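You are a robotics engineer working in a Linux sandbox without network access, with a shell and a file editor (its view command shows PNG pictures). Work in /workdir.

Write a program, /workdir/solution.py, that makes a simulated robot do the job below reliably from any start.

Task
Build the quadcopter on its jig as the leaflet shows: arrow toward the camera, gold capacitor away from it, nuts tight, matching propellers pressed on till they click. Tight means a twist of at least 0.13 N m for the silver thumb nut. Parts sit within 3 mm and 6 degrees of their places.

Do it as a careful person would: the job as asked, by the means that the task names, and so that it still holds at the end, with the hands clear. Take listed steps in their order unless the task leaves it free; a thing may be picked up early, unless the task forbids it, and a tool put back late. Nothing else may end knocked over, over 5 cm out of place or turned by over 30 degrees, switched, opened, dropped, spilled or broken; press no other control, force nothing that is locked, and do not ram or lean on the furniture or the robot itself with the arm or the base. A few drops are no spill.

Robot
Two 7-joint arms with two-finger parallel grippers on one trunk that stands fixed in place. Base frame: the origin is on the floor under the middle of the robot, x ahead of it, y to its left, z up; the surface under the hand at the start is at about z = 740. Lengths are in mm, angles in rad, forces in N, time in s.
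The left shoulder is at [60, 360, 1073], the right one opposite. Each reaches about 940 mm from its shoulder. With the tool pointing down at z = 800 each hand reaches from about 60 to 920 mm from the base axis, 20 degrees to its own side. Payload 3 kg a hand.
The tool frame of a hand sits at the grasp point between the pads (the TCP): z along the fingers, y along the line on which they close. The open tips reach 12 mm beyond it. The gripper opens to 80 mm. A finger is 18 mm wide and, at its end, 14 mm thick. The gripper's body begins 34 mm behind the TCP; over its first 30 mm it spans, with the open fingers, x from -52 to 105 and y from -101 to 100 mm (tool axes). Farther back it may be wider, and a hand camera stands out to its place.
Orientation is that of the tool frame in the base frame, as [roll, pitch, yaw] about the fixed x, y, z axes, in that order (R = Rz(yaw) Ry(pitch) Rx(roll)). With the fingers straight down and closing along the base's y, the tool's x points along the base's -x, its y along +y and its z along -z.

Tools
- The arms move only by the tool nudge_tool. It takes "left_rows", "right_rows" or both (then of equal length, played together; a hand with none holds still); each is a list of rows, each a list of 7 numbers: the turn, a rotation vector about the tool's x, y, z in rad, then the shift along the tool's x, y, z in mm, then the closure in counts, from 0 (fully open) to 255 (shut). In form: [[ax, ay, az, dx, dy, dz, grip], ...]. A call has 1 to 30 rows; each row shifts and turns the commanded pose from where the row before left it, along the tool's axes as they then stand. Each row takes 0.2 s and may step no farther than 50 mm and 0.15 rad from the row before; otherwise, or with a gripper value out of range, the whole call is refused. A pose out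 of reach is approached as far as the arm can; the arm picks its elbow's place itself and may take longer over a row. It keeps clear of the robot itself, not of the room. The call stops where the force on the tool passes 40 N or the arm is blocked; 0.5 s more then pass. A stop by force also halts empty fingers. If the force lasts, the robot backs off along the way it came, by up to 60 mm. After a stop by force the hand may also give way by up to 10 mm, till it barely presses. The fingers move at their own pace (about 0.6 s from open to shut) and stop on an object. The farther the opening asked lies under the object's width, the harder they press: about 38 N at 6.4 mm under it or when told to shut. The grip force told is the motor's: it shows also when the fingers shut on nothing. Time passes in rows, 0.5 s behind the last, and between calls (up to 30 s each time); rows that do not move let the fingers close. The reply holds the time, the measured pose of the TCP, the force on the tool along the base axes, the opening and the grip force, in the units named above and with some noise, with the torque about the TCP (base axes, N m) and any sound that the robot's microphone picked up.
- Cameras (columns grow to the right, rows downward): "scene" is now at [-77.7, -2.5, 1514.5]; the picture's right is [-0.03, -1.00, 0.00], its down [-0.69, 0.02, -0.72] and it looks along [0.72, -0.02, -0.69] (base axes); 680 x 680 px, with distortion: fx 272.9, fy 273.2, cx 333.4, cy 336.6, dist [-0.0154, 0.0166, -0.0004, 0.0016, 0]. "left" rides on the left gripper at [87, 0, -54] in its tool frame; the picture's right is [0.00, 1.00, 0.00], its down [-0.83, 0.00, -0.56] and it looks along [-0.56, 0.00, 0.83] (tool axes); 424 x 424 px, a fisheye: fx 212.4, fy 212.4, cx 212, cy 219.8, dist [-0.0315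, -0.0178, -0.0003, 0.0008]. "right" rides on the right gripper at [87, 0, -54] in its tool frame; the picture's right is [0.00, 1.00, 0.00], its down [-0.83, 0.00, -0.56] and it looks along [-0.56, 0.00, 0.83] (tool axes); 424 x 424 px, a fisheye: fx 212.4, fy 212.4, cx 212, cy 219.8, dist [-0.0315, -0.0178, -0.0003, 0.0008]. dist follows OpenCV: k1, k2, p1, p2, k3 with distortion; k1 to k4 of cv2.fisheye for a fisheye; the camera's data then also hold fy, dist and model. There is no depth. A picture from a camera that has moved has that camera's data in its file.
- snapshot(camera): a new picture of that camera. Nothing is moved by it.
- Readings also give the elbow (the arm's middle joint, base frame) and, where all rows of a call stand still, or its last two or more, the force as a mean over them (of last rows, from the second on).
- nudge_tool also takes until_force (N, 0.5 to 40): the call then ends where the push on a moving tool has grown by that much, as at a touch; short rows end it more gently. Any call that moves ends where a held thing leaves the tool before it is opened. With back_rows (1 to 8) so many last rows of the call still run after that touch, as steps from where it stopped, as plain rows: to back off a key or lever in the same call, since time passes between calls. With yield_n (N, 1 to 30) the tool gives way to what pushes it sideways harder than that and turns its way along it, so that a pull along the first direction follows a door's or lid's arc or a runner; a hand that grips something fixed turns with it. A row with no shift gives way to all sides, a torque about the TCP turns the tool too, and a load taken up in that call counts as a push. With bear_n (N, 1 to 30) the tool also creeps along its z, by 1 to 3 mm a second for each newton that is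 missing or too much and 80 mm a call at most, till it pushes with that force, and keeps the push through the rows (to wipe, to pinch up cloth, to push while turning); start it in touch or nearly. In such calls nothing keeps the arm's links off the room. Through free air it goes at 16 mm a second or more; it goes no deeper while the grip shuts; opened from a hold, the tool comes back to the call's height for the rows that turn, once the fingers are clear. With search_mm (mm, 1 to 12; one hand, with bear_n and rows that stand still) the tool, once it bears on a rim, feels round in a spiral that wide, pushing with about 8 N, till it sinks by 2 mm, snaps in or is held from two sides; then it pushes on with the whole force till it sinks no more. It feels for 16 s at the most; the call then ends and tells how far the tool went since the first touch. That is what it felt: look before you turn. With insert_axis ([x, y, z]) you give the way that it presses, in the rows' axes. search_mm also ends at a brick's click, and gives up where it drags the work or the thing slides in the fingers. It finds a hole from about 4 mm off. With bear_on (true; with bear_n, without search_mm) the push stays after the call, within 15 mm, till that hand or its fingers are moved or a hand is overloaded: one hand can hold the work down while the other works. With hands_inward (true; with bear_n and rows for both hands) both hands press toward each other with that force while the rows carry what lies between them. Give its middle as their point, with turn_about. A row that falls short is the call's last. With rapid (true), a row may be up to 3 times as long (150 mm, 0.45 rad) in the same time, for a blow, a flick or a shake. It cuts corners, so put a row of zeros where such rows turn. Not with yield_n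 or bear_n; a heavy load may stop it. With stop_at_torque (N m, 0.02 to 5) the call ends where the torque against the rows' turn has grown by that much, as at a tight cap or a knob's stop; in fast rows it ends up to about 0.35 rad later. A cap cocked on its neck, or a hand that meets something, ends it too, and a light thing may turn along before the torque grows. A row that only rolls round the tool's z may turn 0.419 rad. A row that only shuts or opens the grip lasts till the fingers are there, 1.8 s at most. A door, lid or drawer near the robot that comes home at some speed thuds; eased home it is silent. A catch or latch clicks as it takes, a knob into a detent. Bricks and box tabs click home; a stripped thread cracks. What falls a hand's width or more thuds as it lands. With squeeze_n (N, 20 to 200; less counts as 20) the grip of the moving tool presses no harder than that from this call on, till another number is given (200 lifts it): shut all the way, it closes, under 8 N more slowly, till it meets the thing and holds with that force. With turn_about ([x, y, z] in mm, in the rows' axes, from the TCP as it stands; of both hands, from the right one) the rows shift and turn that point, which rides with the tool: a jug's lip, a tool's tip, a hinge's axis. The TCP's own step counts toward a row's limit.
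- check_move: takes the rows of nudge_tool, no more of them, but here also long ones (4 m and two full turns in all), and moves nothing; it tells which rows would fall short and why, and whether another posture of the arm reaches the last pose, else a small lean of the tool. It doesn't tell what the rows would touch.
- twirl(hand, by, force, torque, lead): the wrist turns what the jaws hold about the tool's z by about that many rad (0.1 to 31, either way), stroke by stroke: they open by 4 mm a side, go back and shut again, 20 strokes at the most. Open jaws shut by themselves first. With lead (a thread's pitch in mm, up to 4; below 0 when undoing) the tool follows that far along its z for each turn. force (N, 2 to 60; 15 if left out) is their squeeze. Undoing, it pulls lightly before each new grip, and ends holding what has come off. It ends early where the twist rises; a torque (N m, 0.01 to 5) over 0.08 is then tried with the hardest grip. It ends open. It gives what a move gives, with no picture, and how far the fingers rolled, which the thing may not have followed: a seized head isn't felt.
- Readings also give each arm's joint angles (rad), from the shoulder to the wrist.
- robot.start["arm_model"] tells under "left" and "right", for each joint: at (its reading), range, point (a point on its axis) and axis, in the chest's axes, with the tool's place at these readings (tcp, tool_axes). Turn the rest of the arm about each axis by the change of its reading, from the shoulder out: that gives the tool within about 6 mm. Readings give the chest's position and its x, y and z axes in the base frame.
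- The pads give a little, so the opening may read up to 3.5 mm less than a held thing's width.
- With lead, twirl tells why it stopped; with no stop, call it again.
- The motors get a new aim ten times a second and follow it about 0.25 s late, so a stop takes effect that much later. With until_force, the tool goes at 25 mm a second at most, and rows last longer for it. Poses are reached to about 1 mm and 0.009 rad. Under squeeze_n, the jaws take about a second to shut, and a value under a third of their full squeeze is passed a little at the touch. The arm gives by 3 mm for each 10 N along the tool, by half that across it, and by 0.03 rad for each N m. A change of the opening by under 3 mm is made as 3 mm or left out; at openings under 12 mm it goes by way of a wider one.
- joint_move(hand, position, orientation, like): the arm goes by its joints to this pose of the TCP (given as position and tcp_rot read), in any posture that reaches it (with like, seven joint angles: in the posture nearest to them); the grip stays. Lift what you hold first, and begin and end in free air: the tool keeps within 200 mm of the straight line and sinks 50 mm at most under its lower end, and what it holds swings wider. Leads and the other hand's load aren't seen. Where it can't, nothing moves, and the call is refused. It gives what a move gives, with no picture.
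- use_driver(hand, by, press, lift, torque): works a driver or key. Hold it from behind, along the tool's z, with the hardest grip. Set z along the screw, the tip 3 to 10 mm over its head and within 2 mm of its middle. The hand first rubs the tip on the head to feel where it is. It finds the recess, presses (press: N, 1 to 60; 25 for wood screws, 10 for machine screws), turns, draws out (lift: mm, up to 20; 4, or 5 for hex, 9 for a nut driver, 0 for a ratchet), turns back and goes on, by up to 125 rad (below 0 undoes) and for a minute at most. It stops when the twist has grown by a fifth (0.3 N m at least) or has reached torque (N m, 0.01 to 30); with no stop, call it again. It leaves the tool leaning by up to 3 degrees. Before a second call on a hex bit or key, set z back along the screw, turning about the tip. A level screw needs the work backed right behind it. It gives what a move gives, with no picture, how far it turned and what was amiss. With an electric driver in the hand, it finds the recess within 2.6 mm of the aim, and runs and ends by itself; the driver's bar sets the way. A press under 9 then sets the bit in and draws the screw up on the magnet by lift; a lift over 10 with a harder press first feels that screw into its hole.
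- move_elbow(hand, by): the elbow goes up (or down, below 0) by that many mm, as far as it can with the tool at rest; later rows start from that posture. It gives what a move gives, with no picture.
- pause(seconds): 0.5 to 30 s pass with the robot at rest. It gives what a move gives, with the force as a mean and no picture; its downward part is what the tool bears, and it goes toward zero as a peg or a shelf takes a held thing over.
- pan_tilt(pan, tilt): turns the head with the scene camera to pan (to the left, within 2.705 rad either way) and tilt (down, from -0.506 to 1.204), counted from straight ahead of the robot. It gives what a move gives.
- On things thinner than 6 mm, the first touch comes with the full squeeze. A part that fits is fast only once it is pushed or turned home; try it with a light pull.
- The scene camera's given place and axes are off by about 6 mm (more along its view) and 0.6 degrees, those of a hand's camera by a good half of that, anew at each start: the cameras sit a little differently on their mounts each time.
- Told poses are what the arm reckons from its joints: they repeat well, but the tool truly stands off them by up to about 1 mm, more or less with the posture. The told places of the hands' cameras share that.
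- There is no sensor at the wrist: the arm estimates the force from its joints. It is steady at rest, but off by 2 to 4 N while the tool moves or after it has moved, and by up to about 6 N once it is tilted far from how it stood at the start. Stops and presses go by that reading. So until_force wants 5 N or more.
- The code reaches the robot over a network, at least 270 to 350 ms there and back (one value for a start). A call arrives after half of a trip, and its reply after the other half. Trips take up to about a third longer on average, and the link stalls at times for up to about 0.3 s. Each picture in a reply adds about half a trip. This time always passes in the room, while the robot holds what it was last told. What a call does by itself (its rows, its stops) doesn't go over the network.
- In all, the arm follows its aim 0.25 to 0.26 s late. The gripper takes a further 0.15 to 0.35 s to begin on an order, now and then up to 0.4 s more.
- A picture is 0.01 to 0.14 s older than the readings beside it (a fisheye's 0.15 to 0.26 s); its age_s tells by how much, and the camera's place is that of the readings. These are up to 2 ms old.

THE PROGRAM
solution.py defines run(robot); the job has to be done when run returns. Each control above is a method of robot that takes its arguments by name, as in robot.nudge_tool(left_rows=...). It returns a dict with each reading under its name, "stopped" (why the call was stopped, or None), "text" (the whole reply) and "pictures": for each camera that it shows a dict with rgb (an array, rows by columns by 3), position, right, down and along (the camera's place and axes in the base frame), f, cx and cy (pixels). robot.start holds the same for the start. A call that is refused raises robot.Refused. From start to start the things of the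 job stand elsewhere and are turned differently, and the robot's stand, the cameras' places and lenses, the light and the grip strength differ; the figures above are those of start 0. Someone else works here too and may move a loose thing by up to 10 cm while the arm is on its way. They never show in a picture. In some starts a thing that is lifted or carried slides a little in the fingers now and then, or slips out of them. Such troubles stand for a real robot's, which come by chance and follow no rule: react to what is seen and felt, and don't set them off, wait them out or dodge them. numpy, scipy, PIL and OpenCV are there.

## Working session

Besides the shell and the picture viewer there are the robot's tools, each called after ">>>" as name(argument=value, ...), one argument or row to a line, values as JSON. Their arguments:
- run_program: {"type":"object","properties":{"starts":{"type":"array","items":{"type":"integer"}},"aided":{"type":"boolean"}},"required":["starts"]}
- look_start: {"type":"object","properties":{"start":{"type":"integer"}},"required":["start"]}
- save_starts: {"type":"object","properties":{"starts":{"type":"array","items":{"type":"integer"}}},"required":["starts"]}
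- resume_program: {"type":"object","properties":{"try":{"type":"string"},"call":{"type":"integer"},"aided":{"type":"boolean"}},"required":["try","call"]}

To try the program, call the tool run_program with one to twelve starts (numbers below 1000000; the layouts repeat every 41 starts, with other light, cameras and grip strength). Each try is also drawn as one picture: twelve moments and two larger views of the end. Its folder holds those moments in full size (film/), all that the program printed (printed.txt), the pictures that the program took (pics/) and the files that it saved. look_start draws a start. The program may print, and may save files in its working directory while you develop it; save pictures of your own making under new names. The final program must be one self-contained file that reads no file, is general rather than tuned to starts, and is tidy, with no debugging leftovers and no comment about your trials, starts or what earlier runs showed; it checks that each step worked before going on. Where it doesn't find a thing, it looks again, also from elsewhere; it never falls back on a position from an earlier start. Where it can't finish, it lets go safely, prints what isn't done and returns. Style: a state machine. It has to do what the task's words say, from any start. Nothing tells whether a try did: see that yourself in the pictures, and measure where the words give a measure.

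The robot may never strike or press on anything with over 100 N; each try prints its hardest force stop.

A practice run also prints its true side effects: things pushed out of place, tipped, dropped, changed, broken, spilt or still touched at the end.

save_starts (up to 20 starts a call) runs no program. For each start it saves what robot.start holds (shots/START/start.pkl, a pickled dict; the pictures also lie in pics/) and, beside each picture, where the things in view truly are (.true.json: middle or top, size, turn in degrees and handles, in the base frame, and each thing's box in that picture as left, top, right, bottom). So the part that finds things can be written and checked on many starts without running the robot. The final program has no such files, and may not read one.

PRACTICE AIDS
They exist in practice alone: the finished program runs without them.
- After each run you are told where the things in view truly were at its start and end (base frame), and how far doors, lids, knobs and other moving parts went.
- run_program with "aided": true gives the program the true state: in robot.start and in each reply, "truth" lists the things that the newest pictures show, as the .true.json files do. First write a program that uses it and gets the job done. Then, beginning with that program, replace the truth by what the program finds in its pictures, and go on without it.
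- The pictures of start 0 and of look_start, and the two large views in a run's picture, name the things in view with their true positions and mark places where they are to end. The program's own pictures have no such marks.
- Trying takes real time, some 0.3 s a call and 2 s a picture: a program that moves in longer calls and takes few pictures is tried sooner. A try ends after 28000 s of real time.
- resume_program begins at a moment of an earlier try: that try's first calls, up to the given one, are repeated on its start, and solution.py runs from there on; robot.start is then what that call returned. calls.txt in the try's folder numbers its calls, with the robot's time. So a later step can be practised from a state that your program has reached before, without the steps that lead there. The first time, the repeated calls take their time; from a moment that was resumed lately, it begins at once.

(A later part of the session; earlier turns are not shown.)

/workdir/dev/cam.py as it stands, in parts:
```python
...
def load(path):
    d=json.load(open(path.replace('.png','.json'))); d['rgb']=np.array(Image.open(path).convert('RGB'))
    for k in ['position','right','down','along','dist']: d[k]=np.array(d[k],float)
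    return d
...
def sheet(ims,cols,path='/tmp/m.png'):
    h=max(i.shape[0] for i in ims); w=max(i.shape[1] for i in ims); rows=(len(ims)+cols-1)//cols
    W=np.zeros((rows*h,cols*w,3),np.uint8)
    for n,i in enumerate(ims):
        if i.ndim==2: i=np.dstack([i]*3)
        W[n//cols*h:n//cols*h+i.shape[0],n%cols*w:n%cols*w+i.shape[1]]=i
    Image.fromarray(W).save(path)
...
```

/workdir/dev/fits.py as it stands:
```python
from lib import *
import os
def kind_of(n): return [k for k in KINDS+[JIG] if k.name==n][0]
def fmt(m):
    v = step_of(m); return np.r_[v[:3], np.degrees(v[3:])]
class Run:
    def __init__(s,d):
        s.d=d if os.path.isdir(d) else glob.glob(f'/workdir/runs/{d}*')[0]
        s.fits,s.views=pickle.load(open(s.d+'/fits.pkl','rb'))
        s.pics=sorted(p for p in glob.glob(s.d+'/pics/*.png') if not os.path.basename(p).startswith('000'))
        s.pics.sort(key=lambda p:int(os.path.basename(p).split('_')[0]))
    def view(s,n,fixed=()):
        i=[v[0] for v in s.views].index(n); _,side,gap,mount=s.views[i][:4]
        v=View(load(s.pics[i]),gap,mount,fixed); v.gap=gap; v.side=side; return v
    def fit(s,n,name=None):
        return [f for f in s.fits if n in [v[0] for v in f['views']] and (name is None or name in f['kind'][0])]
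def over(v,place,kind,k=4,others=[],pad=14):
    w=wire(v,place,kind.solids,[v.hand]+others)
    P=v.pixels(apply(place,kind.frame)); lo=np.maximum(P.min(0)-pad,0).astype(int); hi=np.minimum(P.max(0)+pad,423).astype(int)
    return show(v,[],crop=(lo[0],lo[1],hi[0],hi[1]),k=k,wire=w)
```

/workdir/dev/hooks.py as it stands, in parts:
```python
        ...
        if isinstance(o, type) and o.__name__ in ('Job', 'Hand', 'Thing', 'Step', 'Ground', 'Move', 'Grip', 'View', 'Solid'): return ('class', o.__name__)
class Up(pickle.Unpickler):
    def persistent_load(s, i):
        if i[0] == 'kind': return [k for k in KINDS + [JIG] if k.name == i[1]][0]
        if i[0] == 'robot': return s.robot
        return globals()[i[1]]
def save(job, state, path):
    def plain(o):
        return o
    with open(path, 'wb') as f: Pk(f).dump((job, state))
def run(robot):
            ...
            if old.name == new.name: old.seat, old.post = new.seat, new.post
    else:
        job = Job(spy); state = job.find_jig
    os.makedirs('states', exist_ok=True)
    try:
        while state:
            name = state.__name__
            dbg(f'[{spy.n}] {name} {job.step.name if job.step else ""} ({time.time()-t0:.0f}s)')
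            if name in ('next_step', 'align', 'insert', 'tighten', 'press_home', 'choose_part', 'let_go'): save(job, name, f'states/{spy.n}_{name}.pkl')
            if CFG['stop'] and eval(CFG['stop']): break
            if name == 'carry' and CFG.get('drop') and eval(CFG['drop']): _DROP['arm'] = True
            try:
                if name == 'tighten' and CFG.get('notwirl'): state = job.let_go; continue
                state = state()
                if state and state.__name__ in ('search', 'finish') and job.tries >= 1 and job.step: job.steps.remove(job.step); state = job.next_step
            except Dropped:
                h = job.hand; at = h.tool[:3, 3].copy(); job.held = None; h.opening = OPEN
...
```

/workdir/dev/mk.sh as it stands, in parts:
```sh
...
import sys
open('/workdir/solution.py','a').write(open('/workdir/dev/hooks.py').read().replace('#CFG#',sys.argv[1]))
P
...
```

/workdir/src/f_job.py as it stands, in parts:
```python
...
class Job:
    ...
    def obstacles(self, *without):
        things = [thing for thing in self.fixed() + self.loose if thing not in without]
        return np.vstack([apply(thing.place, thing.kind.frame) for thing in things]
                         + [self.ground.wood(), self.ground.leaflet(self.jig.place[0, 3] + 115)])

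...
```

```bash
cd /workdir; cat runs/015*/log.txt | tr -s ' '
```

```text
plain [ 0.17 -0.07 -0.3 -0.15 0. 0.2 ] [-0.03 0.13 0. ] [-0.13 0.13 0.1 -0.24 -0.07 0.31]
plain [-1.83 1.04 -0.6 -0.21 -0.33 -0.07] [-2.13 0.14 -0.5 ] [-0.53 -0.06 -1.4 -0.21 -0.33 -0.13]
plain [ 0.16 -0.68 0.3 -0.14 -0.02 -0.12] [ 0.36 -0.88 0. ] [-0.14 -0.48 0.4 -0.07 0.06 -0.12]
plain [ 0.36 0.1 0.5 -0.08 -0.22 -0.27] [ 0.36 -1. 0.6 ] [ 0.26 -0.9 0.2 -0.08 -0.22 -0.27]
plain [-0.46 0.09 -0.4 0.01 0.12 -0.03] [ 0.44 -0.31 0.2 ] [-0.26 0.19 0.4 0.01 0.12 -0.03]
plain [-0.46 -0.34 0.2 0.17 -0.1 -0.21] [-0.26 0.06 0.4 ] [-0.16 0.06 0. 0.17 -0.1 -0.21]
jog [-0.27 -0.38 0.3 0.24 -0.21 -0.09] [-0.17 -0.28 -0.7 ] [-0.07 0.52 0.8 0.24 -0.21 -0.09]
jog [-0.39 0.34 -0.5 0.14 0.27 0.01] [-0.09 -0.16 -0.8 ] [0.01 0.44 1.2 0.18 0.23 0.02]
jog [-0.1 0.19 0.7 -0.09 -0.25 -0.09] [-0. 0.09 0.4 ] [-0.1 0.29 0. -0.09 -0.25 -0.09]
jog [-0.04 0.93 -0.2 0.23 -0.17 0.05] [0.46 0.73 0. ] [ 0.26 0.63 -1.5 0.19 -0.13 0.1 ]
jog [-0.14 0.31 -0.3 0.12 -0.2 -0.01] [-0.04 0.11 -0.6 ] [ 0.36 0.11 -0.4 0.12 -0.2 -0.01]
jog [-0.09 0.13 0.5 0.18 -0.16 0.11] [-0.19 0.03 0.1 ] [ 0.01 0.13 -1. 0.18 -0.16 0.05]
jogfast [1.78 2.51 2. 1.04 1.09 1.39] [ 0.08 1.41 -0.1 ] [-0.02 0.21 -0.2 0.21 0.24 0.18]
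jogfast [0.67 1.04 1.4 0.51 0.08 0.42] [0.47 0.84 0. ] [ 0.27 0.74 -0.6 0.39 0.03 0.42]
jogfast [-0.26 0.04 0.9 0.36 0.03 0.05] [-0.06 -0.16 -0.3 ] [ 0.34 0.24 -0.2 0.41 0.05 0.13]
jogfast [-0.5 -0.3 -0.5 0.34 0.32 0.01] [1. 0. 0.3] [ 0.7 0.1 -0.3 -0.22 0.26 0. ]
jogfast [ 0.55 0.36 0.6 -0.12 -0.15 0.1 ] [0.55 0.16 0.1 ] [ 0.35 0.16 0.6 -0.12 -0.15 0.1 ]
jogfast [ 0.89 0.15 0.6 -0.13 -0.06 0.16] [ 0.59 -0.15 0.1 ] [ 0.39 -0.65 -0.1 -0.24 -0.01 0.16]
```

```bash
cd /workdir; for s in 3 4 8; do grep -h -B2 -A3 "search_mm" runs/012_start$s/log.txt | grep -v "^\[" | sed -e "s/'insert_axis': [^]]*]//" -e "s/{'stopped': 'stopped in row [0-9]* ([a-z]* hand): the force on the tool changed.*/STOP/" -e "s/, 'stopped in row.*'the \(left\|right\) tool went/ went/" | cut -c1-330; done; cd dev; cat > st.py <<'E'
from fits import *
src=open('/workdir/dev/hooks.py').read()
exec(src[src.index('class Up('):src.index('def save(')])
def state(path):
    u=Up(open(path,'rb')); u.robot=None; return u.load()[0]
def states(d,name='choose_part'):
    return sorted(glob.glob(glob.glob(f'/workdir/runs/{d}*')[0]+f'/states/*_{name}.pkl'),key=lambda p:int(os.path.basename(p).split('_')[0]))
def gmap(job,extra=()):
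    g=job.ground; im=np.dstack([g.shares['wood'],g.shares['paper'],g.shares['table']]); im=cv2.resize((im*200).astype(np.uint8),None,fx=2,fy=2,interpolation=0)
    for pts,col in [(job.obstacles()[::3],(255,255,255))]+list(extra):
        c=((pts[:,:2]-g.points[0,0,:2])/2.5+1).astype(int); ok=(c>=0).all(1)&(c<im.shape[:2]).all(1); c=c[ok&(pts[:,2]>752)] if col==(255,255,255) else c[ok]; im[c[:,0],c[:,1]]=col
    return im[::-1,::-1]
E
python3 - <<'E'
from st import *
ims=[]
for d in ['012_start0','011_start5','012_start3','012_start6','012_start8','012_start4']:
    job=state(states(d)[-1]); ims.append(gmap(job))
sheet(ims,3)
E
```

```text
   #159 t324.5 nudge_tool {'until_force': 7.0} -> p[752.2, -2.3, 805.3] F[2.0, 0.3, 1.3] M[0.11, 0.3, 0.11] g41.3 STOP
   #160 t340.6 nudge_tool {'bear_n': 10, 'search_mm': 3, } -> p[751.9, -0.5, 782.3] F[0.9, 0.4, 2.0] M[0.12, 0.25, -0.08] g41.3 {'stopped': 'stopped in row 2 (right hand): it sank and bears again, or is held from two sides; the commanded pose is now the measured one', 'the right tool went since the first touch': '[0.0, 1.2, 0.1]
   part vs seat [ 0.04  1.61 -0.39 -0.26 -0.1  -0.01]
   refine ['speed controller'] [163] d [ 0.18  1.21  0.57 -0.29  0.3  -0.1 ] at [751.34  -0.88 769.19  -0.16] agreed 0.62
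   #195 t363.2 nudge_tool {'until_force': 7.0} -> p[742.5, -0.7, 795.8] F[0.4, 1.3, 3.5] M[-0.1, 0.08, 0.0] g38.2 {'stopped': 'stopped in row 13 (right hand): the force on the tool change', 'stopped in row 13 (right hand)': 'the force on the tool changed by as much as was asked; the c'}
   #196 t380.6 nudge_tool {'bear_n': 10, 'search_mm': 3, } -> p[741.5, -0.5, 794.5] F[13.7, 3.1, 8.7] M[-0.16, 0.16, 0.0] g38.2 {'the right tool went since the first touch': '[-1.5, 0.3, -1.0]'}
   part vs seat [-0.3   0.73  0.78  0.06 -0.96  0.1 ]
   refine ['flight controller'] [199] d [-0.3   0.39 -0.37 -0.22 -0.07 -0.18] at [748.79  -0.85 776.67  -0.32] agreed 0.85
   #188 t386.1 nudge_tool {'until_force': 7.0} -> p[748.7, 0.5, 794.4] F[-2.4, -1.6, -1.4] M[0.13, -0.41, 0.1] g38.2 {'stopped': 'stopped in row 12 (right hand): the force on the tool change', 'stopped in row 12 (right hand)': 'the force on the tool changed by as much as was asked; the c'}
   #189 t403.6 nudge_tool {'bear_n': 10, 'search_mm': 3, } -> p[748.5, 1.2, 793.0] F[-6.6, 0.4, 6.8] M[-0.09, -0.04, 0.0] g38.2 {'the right tool went since the first touch': '[0.0, 0.2, 0.0]'}
   part vs seat [-0.26  0.69  0.37  0.14 -0.15  0.29]
   refine ['flight controller'] [192] d [0.03 0.42 1.03 0.03 0.07 0.23] at [750.1    1.03 778.12   0.06] agreed 0.82
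--
   #297 t604.0 nudge_tool {'until_force': 7.0} -> p[751.1, 1.3, 829.1] F[-1.4, -0.4, -1.3] M[0.06, -0.07, 0.09] g22.1 STOP
   #298 t607.3 nudge_tool {'bear_n': 10, 'search_mm': 3, } -> p[750.2, 1.0, 815.1] F[-2.5, 0.9, -1.4] M[-0.19, -0.42, 0.27] g22.1 {'stopped': 'stopped in row 2 (right hand): it sank and bears again, or is held from two sides; the commanded pose is now the measured one', 'the right tool went since the first touch': '[-0.7, -0.3, 
   part vs seat [-0.59  0.01 -0.21 -0.05 -0.   -0.03]
   refine ['top plate'] [301] d [-0.5   0.15  0.15  0.    0.08 -0.04] at [749.58   1.2  798.    -0.22] agreed 0.97
```

View /tmp/m.png

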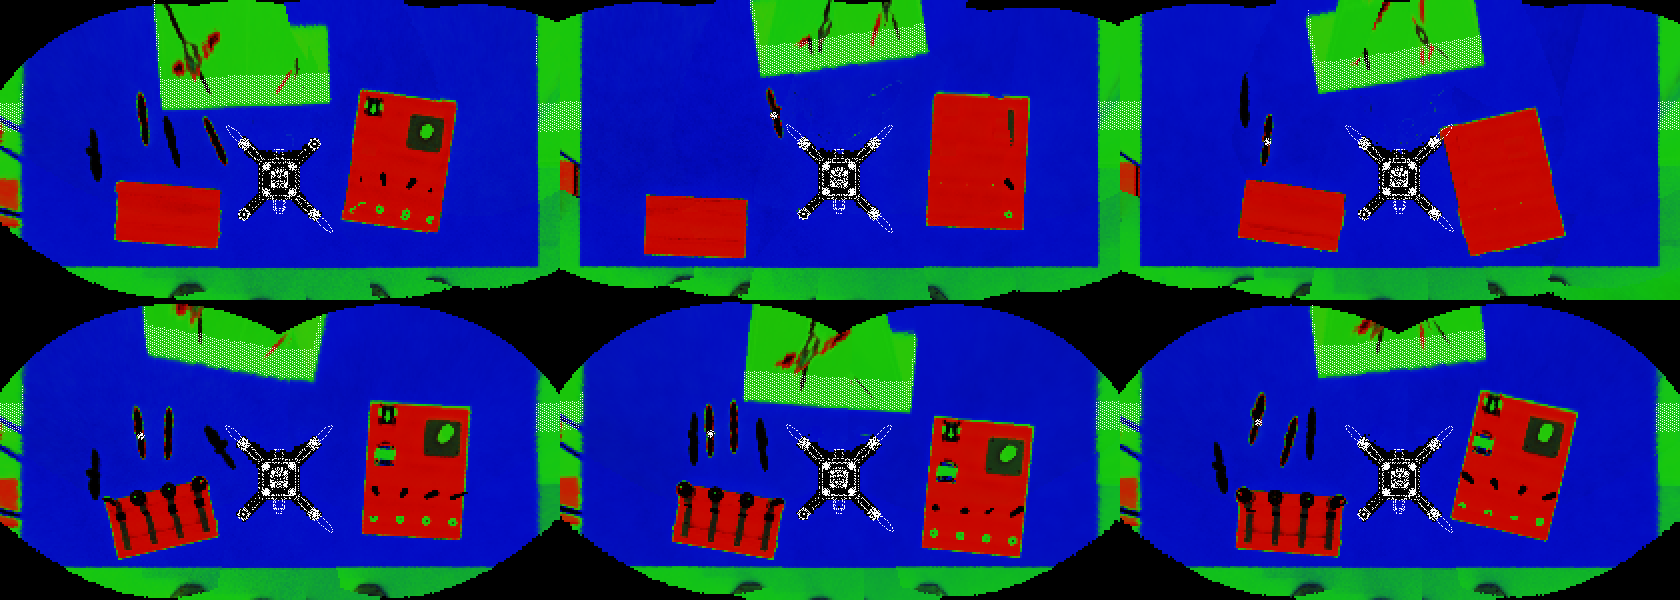

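```bash
cd /workdir; ls; wc -l src/*.py dev/*.py; cat src/a_geom.py src/b_models.py
```

```text
dev
pics
runs
shots
solution.py
src
start0
   146 src/a_geom.py
   242 src/b_models.py
   344 src/c_vision.py
   134 src/d_hand.py
    98 src/e_plan.py
   347 src/f_job.py
    30 dev/ba0.py
    33 dev/base.py
    66 dev/cam.py
    29 dev/drops.py
    25 dev/e1.py
    28 dev/e2.py
    37 dev/e3.py
    27 dev/e4.py
    15 dev/e5.py
    64 dev/fit0.py
    48 dev/fit1.py
    57 dev/fit2.py
    20 dev/fits.py
   122 dev/hooks.py
    22 dev/lib.py
    25 dev/shapes0.py
    31 dev/shapes1.py
    12 dev/st.py
    26 dev/t_plan.py
    28 dev/t_spot.py
  2056 total
import itertools
from dataclasses import dataclass
from functools import cached_property, lru_cache

import cv2
import numpy as np
from scipy.spatial import cKDTree
from scipy.spatial.transform import Rotation

# ---------------------------------------------------------------- poses (4 x 4 matrices, mm)


def pose(position=(0, 0, 0), rotation=None):
    matrix = np.eye(4)
    matrix[:3, 3] = position
    if rotation is not None:
        matrix[:3, :3] = rotation
    return matrix


def spin(vector):
    """A pure turn by a rotation vector."""
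    return pose(rotation=Rotation.from_rotvec(vector).as_matrix())


def flat(x, y, z=0.0, yaw=0.0):
    """An upright pose."""
    return pose((x, y, z)) @ spin((0, 0, yaw))


def step(vector):
    """A pose from three shifts and a rotation vector."""
    return pose(vector[:3]) @ spin(vector[3:])


def step_of(matrix):
    return np.append(matrix[:3, 3], Rotation.from_matrix(matrix[:3, :3]).as_rotvec())


def inv(matrix):
    back = matrix[:3, :3].T
    return pose(-back @ matrix[:3, 3], back)


def apply(matrix, points):
    return np.asarray(points, float) @ matrix[:3, :3].T + matrix[:3, 3]


def yaw_of(matrix):
    return float(np.arctan2(matrix[1, 0], matrix[0, 0]))


def wrap(angle, period=2 * np.pi):
    return (angle + period / 2) % period - period / 2


def raised(matrix, height):
    return pose((0, 0, height)) @ matrix


def length(vector):
    return np.linalg.norm(vector, axis=-1)


# ---------------------------------------------------------------- shapes


class Solid:
    """A convex prism or frustum: two rings of corners, joined by side faces, of one stuff."""

    def __init__(self, low, high, stuff, smooth=False):
        self.low, self.high = np.asarray(low, float), np.asarray(high, float)
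        self.stuff, self.smooth = stuff, smooth
        self.corners = np.vstack([self.low, self.high])
        self.middle = self.corners.mean(0)
        self.radius = length(self.corners - self.middle).max()
        along = np.roll(self.low + self.high, -1, 0) - self.low - self.high
        caps = [np.cross(ring - self.middle, np.roll(ring, -1, 0) - self.middle).sum(0)
                for ring in (self.low, self.high)]
        normals = np.vstack([np.cross(along, self.high - self.low), caps])
        anchors = np.vstack([self.low, self.low[:1], self.high[:1]])
        normals *= (np.sign(((anchors - self.middle) * normals).sum(1)) / length(normals))[:, None]
        self.normals, self.offsets = normals, (self.corners @ normals.T).max(0)

    def moved(self, matrix):
        return Solid(apply(matrix, self.low), apply(matrix, self.high), self.stuff, self.smooth)

    def entry(self, origin, rays):
        """How far each ray goes before it enters the solid (inf: it misses)."""
        far = np.full(len(rays), np.inf)
        toward = self.middle - origin
        near = np.flatnonzero(toward @ toward - (rays @ toward) ** 2 < self.radius ** 2)
        if len(near):
            slope = rays[near] @ self.normals.T
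            reach = (self.offsets - self.normals @ origin) / np.where(slope == 0, 1e-12, slope)
            enter = np.where(slope < 0, reach, -np.inf).max(1)
            leave = np.where(slope >= 0, reach, np.inf).min(1)
            far[near] = np.where((enter <= leave) & (enter > 0), enter, np.inf)
        return far

    def gap(self, points):
        """A lower bound of each point's distance from the solid (below 0: inside)."""
        return (points @ self.normals.T - self.offsets).max(1)

    def wires(self):
        """Points along its edges, at most 4 mm apart."""
        n = len(self.low)
        every = max(n // 8, 1)
        pairs = [(ring[i], ring[(i + every) % n]) for ring in (self.low, self.high) for i in range(0, n, every)]
        pairs += list(zip(self.low[::every], self.high[::every]))
        return np.vstack([np.linspace(a, b, int(length(b - a) / 4) + 1, endpoint=False) for a, b in pairs])

    def outlines(self, eye):
        """The edges that can show from eye, each as a chain of corner numbers."""
        n = len(self.low)
        ring = np.append(np.arange(n), 0)
        faces_eye = self.normals[:n] @ eye > self.offsets[:n]
        before = np.roll(faces_eye, 1)
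        uprights = np.flatnonzero(faces_eye != before if self.smooth else faces_eye | before)
        return [ring, ring + n] + [np.array([i, i + n]) for i in uprights]


def prism(outline, z0, z1, stuff, smooth=False):
    outline = np.asarray(outline, float)
    low, high = (np.column_stack([outline, np.full(len(outline), z)]) for z in (z0, z1))
    return Solid(low, high, stuff, smooth)


def box(x0, x1, y0, y1, z0, z1, stuff):
    return prism([(x0, y0), (x1, y0), (x1, y1), (x0, y1)], z0, z1, stuff)


def rod(x, y, radius, z0, z1, stuff, top_radius=None, sides=32):
    angles = np.arange(sides) * 2 * np.pi / sides
    rings = [np.column_stack([x + r * np.cos(angles), y + r * np.sin(angles), np.full(sides, z)])
             for r, z in ((radius, z0), (top_radius or radius, z1))]
    return Solid(*rings, stuff, smooth=True)


def rounded_square(half, corner, z0, z1, stuff):
    outline = [((half - corner) * np.sign(np.cos(q * np.pi / 2 + 0.7)) + corner * np.cos(angle),
                (half - corner) * np.sign(np.sin(q * np.pi / 2 + 0.7)) + corner * np.sin(angle))
               for q in range(4) for angle in (q + np.linspace(0, 1, 6)) * np.pi / 2]
    return prism(outline, z0, z1, stuff, smooth=True)


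# ---------------------------------------------------------------- what the things look like

# Brightness and two hues (see tint), then the spread of the brightness and of the hues.
LOOKS = {
    "vague": (0, 0, 0, 1e3, 1e3),
    "table": (-0.74, -0.051, -0.067, 0.3, 0.018),
    "wood": (-0.7, 0.065, 0.12, 0.35, 0.028),
    "paper": (-0.15, 0.004, 0.02, 0.25, 0.02),
    "grey": (-0.42, -0.004, -0.005, 0.27, 0.014),
    "black": (-1.36, 0.003, 0.003, 0.27, 0.03),
    "pad": (-1.12, -0.004, -0.005, 0.22, 0.02),
    "finger": (-0.04, -0.005, -0.005, 0.22, 0.018),
    "steel": (-0.3, 0, 0, 0.4, 0.02),
    "silver": (-0.23, 0.005, 0.012, 0.3, 0.022),
    "white": (-0.05, 0.004, 0.02, 0.27, 0.02),
    "gold": (-0.42, 0.088, 0.263, 0.3, 0.04),
    "amber": (-0.55, 0.158, 0.194, 0.3, 0.04),
    "green": (-0.62, -0.2, 0.17, 0.33, 0.05),
    "orange": (-0.5, 0.255, 0.228, 0.33, 0.05),
    "red": (-1.15, 0.43, 0.24, 0.35, 0.08),
    "blue": (-1.0, -0.06, -0.165, 0.3, 0.05),
    "board": (-0.91, -0.175, 0.04, 0.3, 0.05),
    "hole": (-1.8, 0.07, 0.08, 0.45, 0.1),
}

CORNERS = [(1, 1), (1, -1), (-1, -1), (-1, 1)]
BOLT, BOLT_TOP = 32.0, 71.5
PIN, PIN_TOP = 15.25, 50.0
FRAME_TOP = 22.0
MOTOR_OUT = 124.8
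TRAY_TOP = 8.0


def jig_solids():
    """The jig with the frame on it. The origin is on the table; the frame's camera looks along -x."""
    solids = [box(-49.9, 49.9, -49.9, 49.9, 0, 18, "grey"),
              rounded_square(41.9, 8.4, 18, FRAME_TOP, "black"),
              box(40, 73.3, -11.6, 11.6, 18, FRAME_TOP, "black"),
              box(51.9, 73.8, -8, 8, 20.1, 29.4, "gold"),
              box(-77.4, -40, -14.4, 14.4, 18, FRAME_TOP, "black"),
              box(-74, -53, -10, 10, 20, 40, "black"),
              box(-86, -74, -7, 7, 22, 37, "vague")]
    for side in (1, -1):
        solids += [box(-24, 24, 42.2 * side, 49 * side, 18, 24.3, "grey"),
                   box(-74.8, -52.1, 9.8 * side, 13.5 * side, FRAME_TOP, 41.5, "amber")]
    for sx, sy in CORNERS:
        outward = flat(0, 0, 0, np.arctan2(sy, sx))
        solids += [box(42.2 * sx, 49 * sx, 15.9 * sy, 26.1 * sy, 18, 24.3, "grey"),
                   box(50, 113.6, -11, 11, 0, 4.8, "grey").moved(outward),
                   box(112.6, 134.7, -10.9, 10.9, 0, 21.2, "grey").moved(outward),
                   rod(sx * BOLT, sy * BOLT, 2.56, FRAME_TOP, 60.4, "vague", sides=12),
                   rod(sx * BOLT, sy * BOLT, 2.69, 60.4, 71.2, "steel", sides=12),
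                   rod(sx * PIN, sy * PIN, 1.36, FRAME_TOP, 36, "vague", sides=12),
                   rod(sx * PIN, sy * PIN, 1.36, 36, 49.8, "steel", sides=12)]
    return solids


def arm_solids(colour):
    """A motor arm. The origin is under the motor's shaft; the bar points along -x."""
    return [box(-111.8, -10, -7.5, 7.5, 0, 5.95, "black"),
            box(-43, -26.8, -7.67, 7.67, -0.1, 6.8, colour),
            rod(0, 0, 13.4, 0, 18.8, "black"),
            rod(0, 0, 14.06, 18.8, 21.9, colour),
            rod(0, 0, 14.06, 21.9, 23.8, colour, top_radius=12.1),
            rod(0, 0, 10.5, 23.8, 23.85, "vague", sides=12),
            rod(0, 0, 1.94, 23.8, 32, "steel", sides=12),
            rod(BOLT * 2 ** 0.5 - MOTOR_OUT, 0, 2.43, 5.95, 5.97, "hole", sides=16),
            rod(PIN * 2 ** 0.5 - MOTOR_OUT, 0, 1.46, 5.95, 5.97, "hole", sides=16)]


def propeller_solids(colour, blade_pitch):
    edge = [(7, 3.85), (14, 6.42), (23, 8.22), (34, 8.86), (45, 7.45), (55, 5.3), (62.7, 1.73)]
    blade = prism(edge + [(x, -y) for x, y in edge[::-1]], -0.4, 0.4, colour, smooth=True)
    hub = [(0, 8.58), (14.06, 8.58), (17, 6.71), (19, 4.05), (19.94, 2)]
    return ([rod(0, 0, r0, z0, z1, colour, top_radius=r1) for (z0, r0), (z1, r1) in zip(hub, hub[1:])]
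            + [blade.moved(flat(0, 0, 6.2, yaw) @ spin((blade_pitch, 0, 0))) for yaw in (0, np.pi)])


def grommets(height):
    return [solid for sx, sy in CORNERS for solid in (
        rod(sx * PIN, sy * PIN, 3.45, 0, height, "gold", sides=16),
        rod(sx * PIN, sy * PIN, 1.62, height, height + 0.02, "hole", sides=12))]


def speed_controller_solids():
    """The gold capacitor lies toward +x."""
    capacitor = rod(0, 0, 3.86, -8.84, 8.84, "gold", sides=16)
    return [rounded_square(20.9, 3.4, 4.1, 5.9, "blue"),
            box(-9.94, 9.94, -20.95, 20.95, 5.9, 8.87, "white"),
            capacitor.moved(pose((25.2, 0, 5.3)) @ spin((np.pi / 2, 0, 0)))] + grommets(9.75)


def flight_controller_solids():
    """The arrow points toward -x."""
    return [rounded_square(19.4, 3.5, 3.7, 5.6, "board"),
            box(-7.07, 7.07, 12.9, 19.55, 5.6, 8.9, "white"),
            box(-7.07, 7.07, -19.55, -12.9, 5.6, 8.9, "white"),
            box(-5.7, 5.3, -3.17, 3.17, 5.6, 5.8, "white"),
            prism([(-5.7, -8.43), (-5.7, 8.43), (-17.2, 0)], 5.6, 5.8, "white"),
            box(8.05, 15.9, -3.93, 3.93, 5.6, 6.4, "black")] + grommets(9.5)


def plate_solids():
    return ([rounded_square(40.6, 7.7, 0, 3.5, "black"), rod(0, 0, 12.06, 3.5, 13.85, "white"),
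             rod(0, 0, 12.06, 13.85, 15.1, "white", top_radius=11.06)]
            + [rod(sx * BOLT, sy * BOLT, 2.6, 3.5, 3.52, "vague", sides=16) for sx, sy in CORNERS])


def sleeve_solids():
    return [rod(0, 0, 5.77, 0, 30.1, "red"), rod(0, 0, 2.53, 30.1, 30.12, "hole", sides=16)]


def nut_solids():
    return [rod(0, 0, 5.5, 0, 5, "vague"), rod(0, 0, 9.14, 5, 15, "vague"),
            rod(0, 0, 9.14, 15, 15.1, "silver"), rod(0, 0, 2.59, 15.1, 15.12, "hole", sides=16)]


@dataclass(frozen=True)
class Mark:
    """The patch of colour by which a kind of part is spotted."""
    stuff: str
    point: tuple
    area: float
    likeness: float = 0.55      # the least that the whole part has to show


@dataclass(eq=False)
class Kind:
    name: str
    solids: list
    mark: Mark
    period: float               # the turn after which it looks the same (0: it is round)
    home: float = 0             # how high over the table it is laid out
    width: float = 0            # between the fingers
    depths: tuple = ()          # how high over its foot the finger tips may end
    holds: tuple = (0,)         # where along its x it may be gripped
    headings: tuple = (0,)      # how the hand may be turned against it, in degrees
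    lean: float = 22            # how far the hand may lean while it fits the part, in degrees

    @cached_property
    def frame(self):
        """Points along all its edges."""
        return np.vstack([solid.wires() for solid in self.solids])

    def turns(self):
        """The turns that leave it as it is."""
        return np.arange(0, 2 * np.pi - 0.01, self.period or np.pi / 12)


def motor_arm(colour):
    return Kind(f"{colour} motor arm", arm_solids(colour), Mark(colour, (-35, 0, 6), 290), 2 * np.pi, home=22,
                width=15, depths=(-3, 0.8), holds=(-48, -54, -42), headings=(0, 180))


def propeller(colour, blade_pitch):
    return Kind(f"{colour} propeller", propeller_solids(colour, blade_pitch), Mark(colour, (0, 0, 9), 1600), np.pi,
                width=17.2, depths=(3,), headings=(0, 12, -12, 22, -22))


JIG = Kind("jig", jig_solids(), Mark("gold", (63, 0, 28), 400), 2 * np.pi)
ARMS = {colour: motor_arm(colour) for colour in ("green", "orange")}
PROPELLERS = {"green": propeller("green", -0.33), "orange": propeller("orange", 0.33)}
SPEED_CONTROLLER = Kind("speed controller", speed_controller_solids(), Mark("white", (0, 0, 9), 800, 0.52), 2 * np.pi,
                        home=18, width=41.8, depths=(1.5,), headings=(0, 180))
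FLIGHT_CONTROLLER = Kind("flight controller", flight_controller_solids(), Mark("board", (0, 0, 6), 800, 0.45), 2 * np.pi,
                         home=18, width=39, depths=(1.5,), holds=(0, -5, 5), headings=(0, 180))
SLEEVE = Kind("red sleeve", sleeve_solids(), Mark("red", (0, 0, 16), 280), 0,
              home=TRAY_TOP, width=11.5, depths=(14,))
PLATE = Kind("top plate", plate_solids(), Mark("white", (0, 0, 12), 520, 0.7), np.pi / 2,
             home=18, width=24.1, depths=(4.8,), headings=(0, 20, -20, 45))
NUT = Kind("thumb nut", nut_solids(), Mark("silver", (0, 0, 13), 300, 0.7), 0,
           home=TRAY_TOP, width=18.3, depths=(5.5,), lean=0)
KINDS = [*ARMS.values(), *PROPELLERS.values(), SPEED_CONTROLLER, FLIGHT_CONTROLLER, SLEEVE, PLATE, NUT]


@dataclass(eq=False)
class Thing:
    kind: Kind
    place: np.ndarray


@dataclass(eq=False)
class Step:
    """A part to fit: where its foot ends on the jig, and how far the posts that take it stand out there."""
    name: str
    kind: Kind
    seat: np.ndarray
    post: float
    base: "Step" = None         # the step whose part carries this one, where the jig doesn't
    part: Thing = None          # the part, once it sits there


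def leaflet():
    """The steps of the leaflet, in its order."""
    arms, sleeves, nuts, propellers = [], [], [], []
    arm_top = FRAME_TOP + 6
    for (sx, sy), corner in zip(CORNERS, ("far left", "far right", "near right", "near left")):
        colour = "green" if sx == sy else "orange"
        seat = flat(0, 0, FRAME_TOP, np.arctan2(sy, sx)) @ flat(MOTOR_OUT, 0)
        arms.append(Step(f"{corner} motor arm", ARMS[colour], seat, BOLT_TOP - FRAME_TOP))
        sleeves.append(Step(f"{corner} sleeve", SLEEVE, flat(sx * BOLT, sy * BOLT, arm_top), BOLT_TOP - arm_top))
        nuts.append(Step(f"{corner} nut", NUT, flat(sx * BOLT, sy * BOLT, arm_top + 33.5), BOLT_TOP - arm_top - 33.5))
        propellers.append(Step(f"{corner} propeller", PROPELLERS[colour], flat(0, 0, 24), 9, base=arms[-1]))
    boards = [Step(kind.name, kind, flat(0, 0, foot), PIN_TOP - foot)
              for kind, foot in ((SPEED_CONTROLLER, arm_top), (FLIGHT_CONTROLLER, arm_top + 9.6))]
    plate = Step(PLATE.name, PLATE, flat(0, 0, arm_top + 30), BOLT_TOP - arm_top - 30)
    return arms + boards + sleeves + [plate] + nuts + propellers


@lru_cache(maxsize=64)
def hand_solids(gap):
    """The hand as its own camera sees it, in the tool's frame."""
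    solids = [box(-14.1, 14.1, -100, 100, -90, -33.55, "finger")]
    for side in (1, -1):
        def ring(half, inner, outer, z):
            return [(x, side * (gap / 2 + y), z) for x, y in
                    ((0.2 - half, inner), (0.2 + half, inner), (0.2 + half, outer), (0.2 - half, outer))]

        solids += [Solid(ring(8.75, 0, 3, -4.7), ring(8.75, 0, 3, 10.65), "vague"),
                   Solid(ring(8.7, 3, 9.4, -4.65), ring(8.7, 3, 9.4, 10.6), "pad"),
                   Solid(ring(8.7, 9.4, 14.4, -5), ring(8.7, 9.4, 14.4, 10.7), "finger"),
                   Solid(ring(9.1, 8, 15.5, -5), ring(10.25, 18, 26.1, -22.75), "finger"),
                   Solid(ring(10.4, 11.6, 25.2, -34), ring(10.4, 11.6, 25.2, -22.75), "finger")]
    return solids


@lru_cache(maxsize=64)
def hand_hull(narrow, wide):
    """The room that the hand takes, in the tool's frame, with the fingers anywhere between two gaps."""
    lens = prism([(68, -60), (90, -44), (106, -64), (86, -84)], -16, 16, "black")
    solids = [box(-21, 21, -101, 101, -110, -33.5, "finger"), box(-53, 0, -28, 28, -100, -45, "black"),
              lens.moved(spin((np.pi / 2, 0, 0))), box(0, 90, -8, 8, -100, -62, "black"),
              rod(0, 0, 50, -260, -95, "finger", sides=12)]
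    for side in (1, -1):
        inner, outer = side * narrow / 2, side * (wide / 2 + 15.5)
        link = prism([(inner, -5), (outer, -5), (outer + 11 * side, -22), (outer + 11 * side, -34), (inner, -34)],
                     -10.5, 10.5, "finger")
        solids += [box(-9, 9, inner, outer, -6, 12, "pad"),
                   link.moved(pose(rotation=[[0, 0, 1], [1, 0, 0], [0, 1, 0]]))]
    return solids
```

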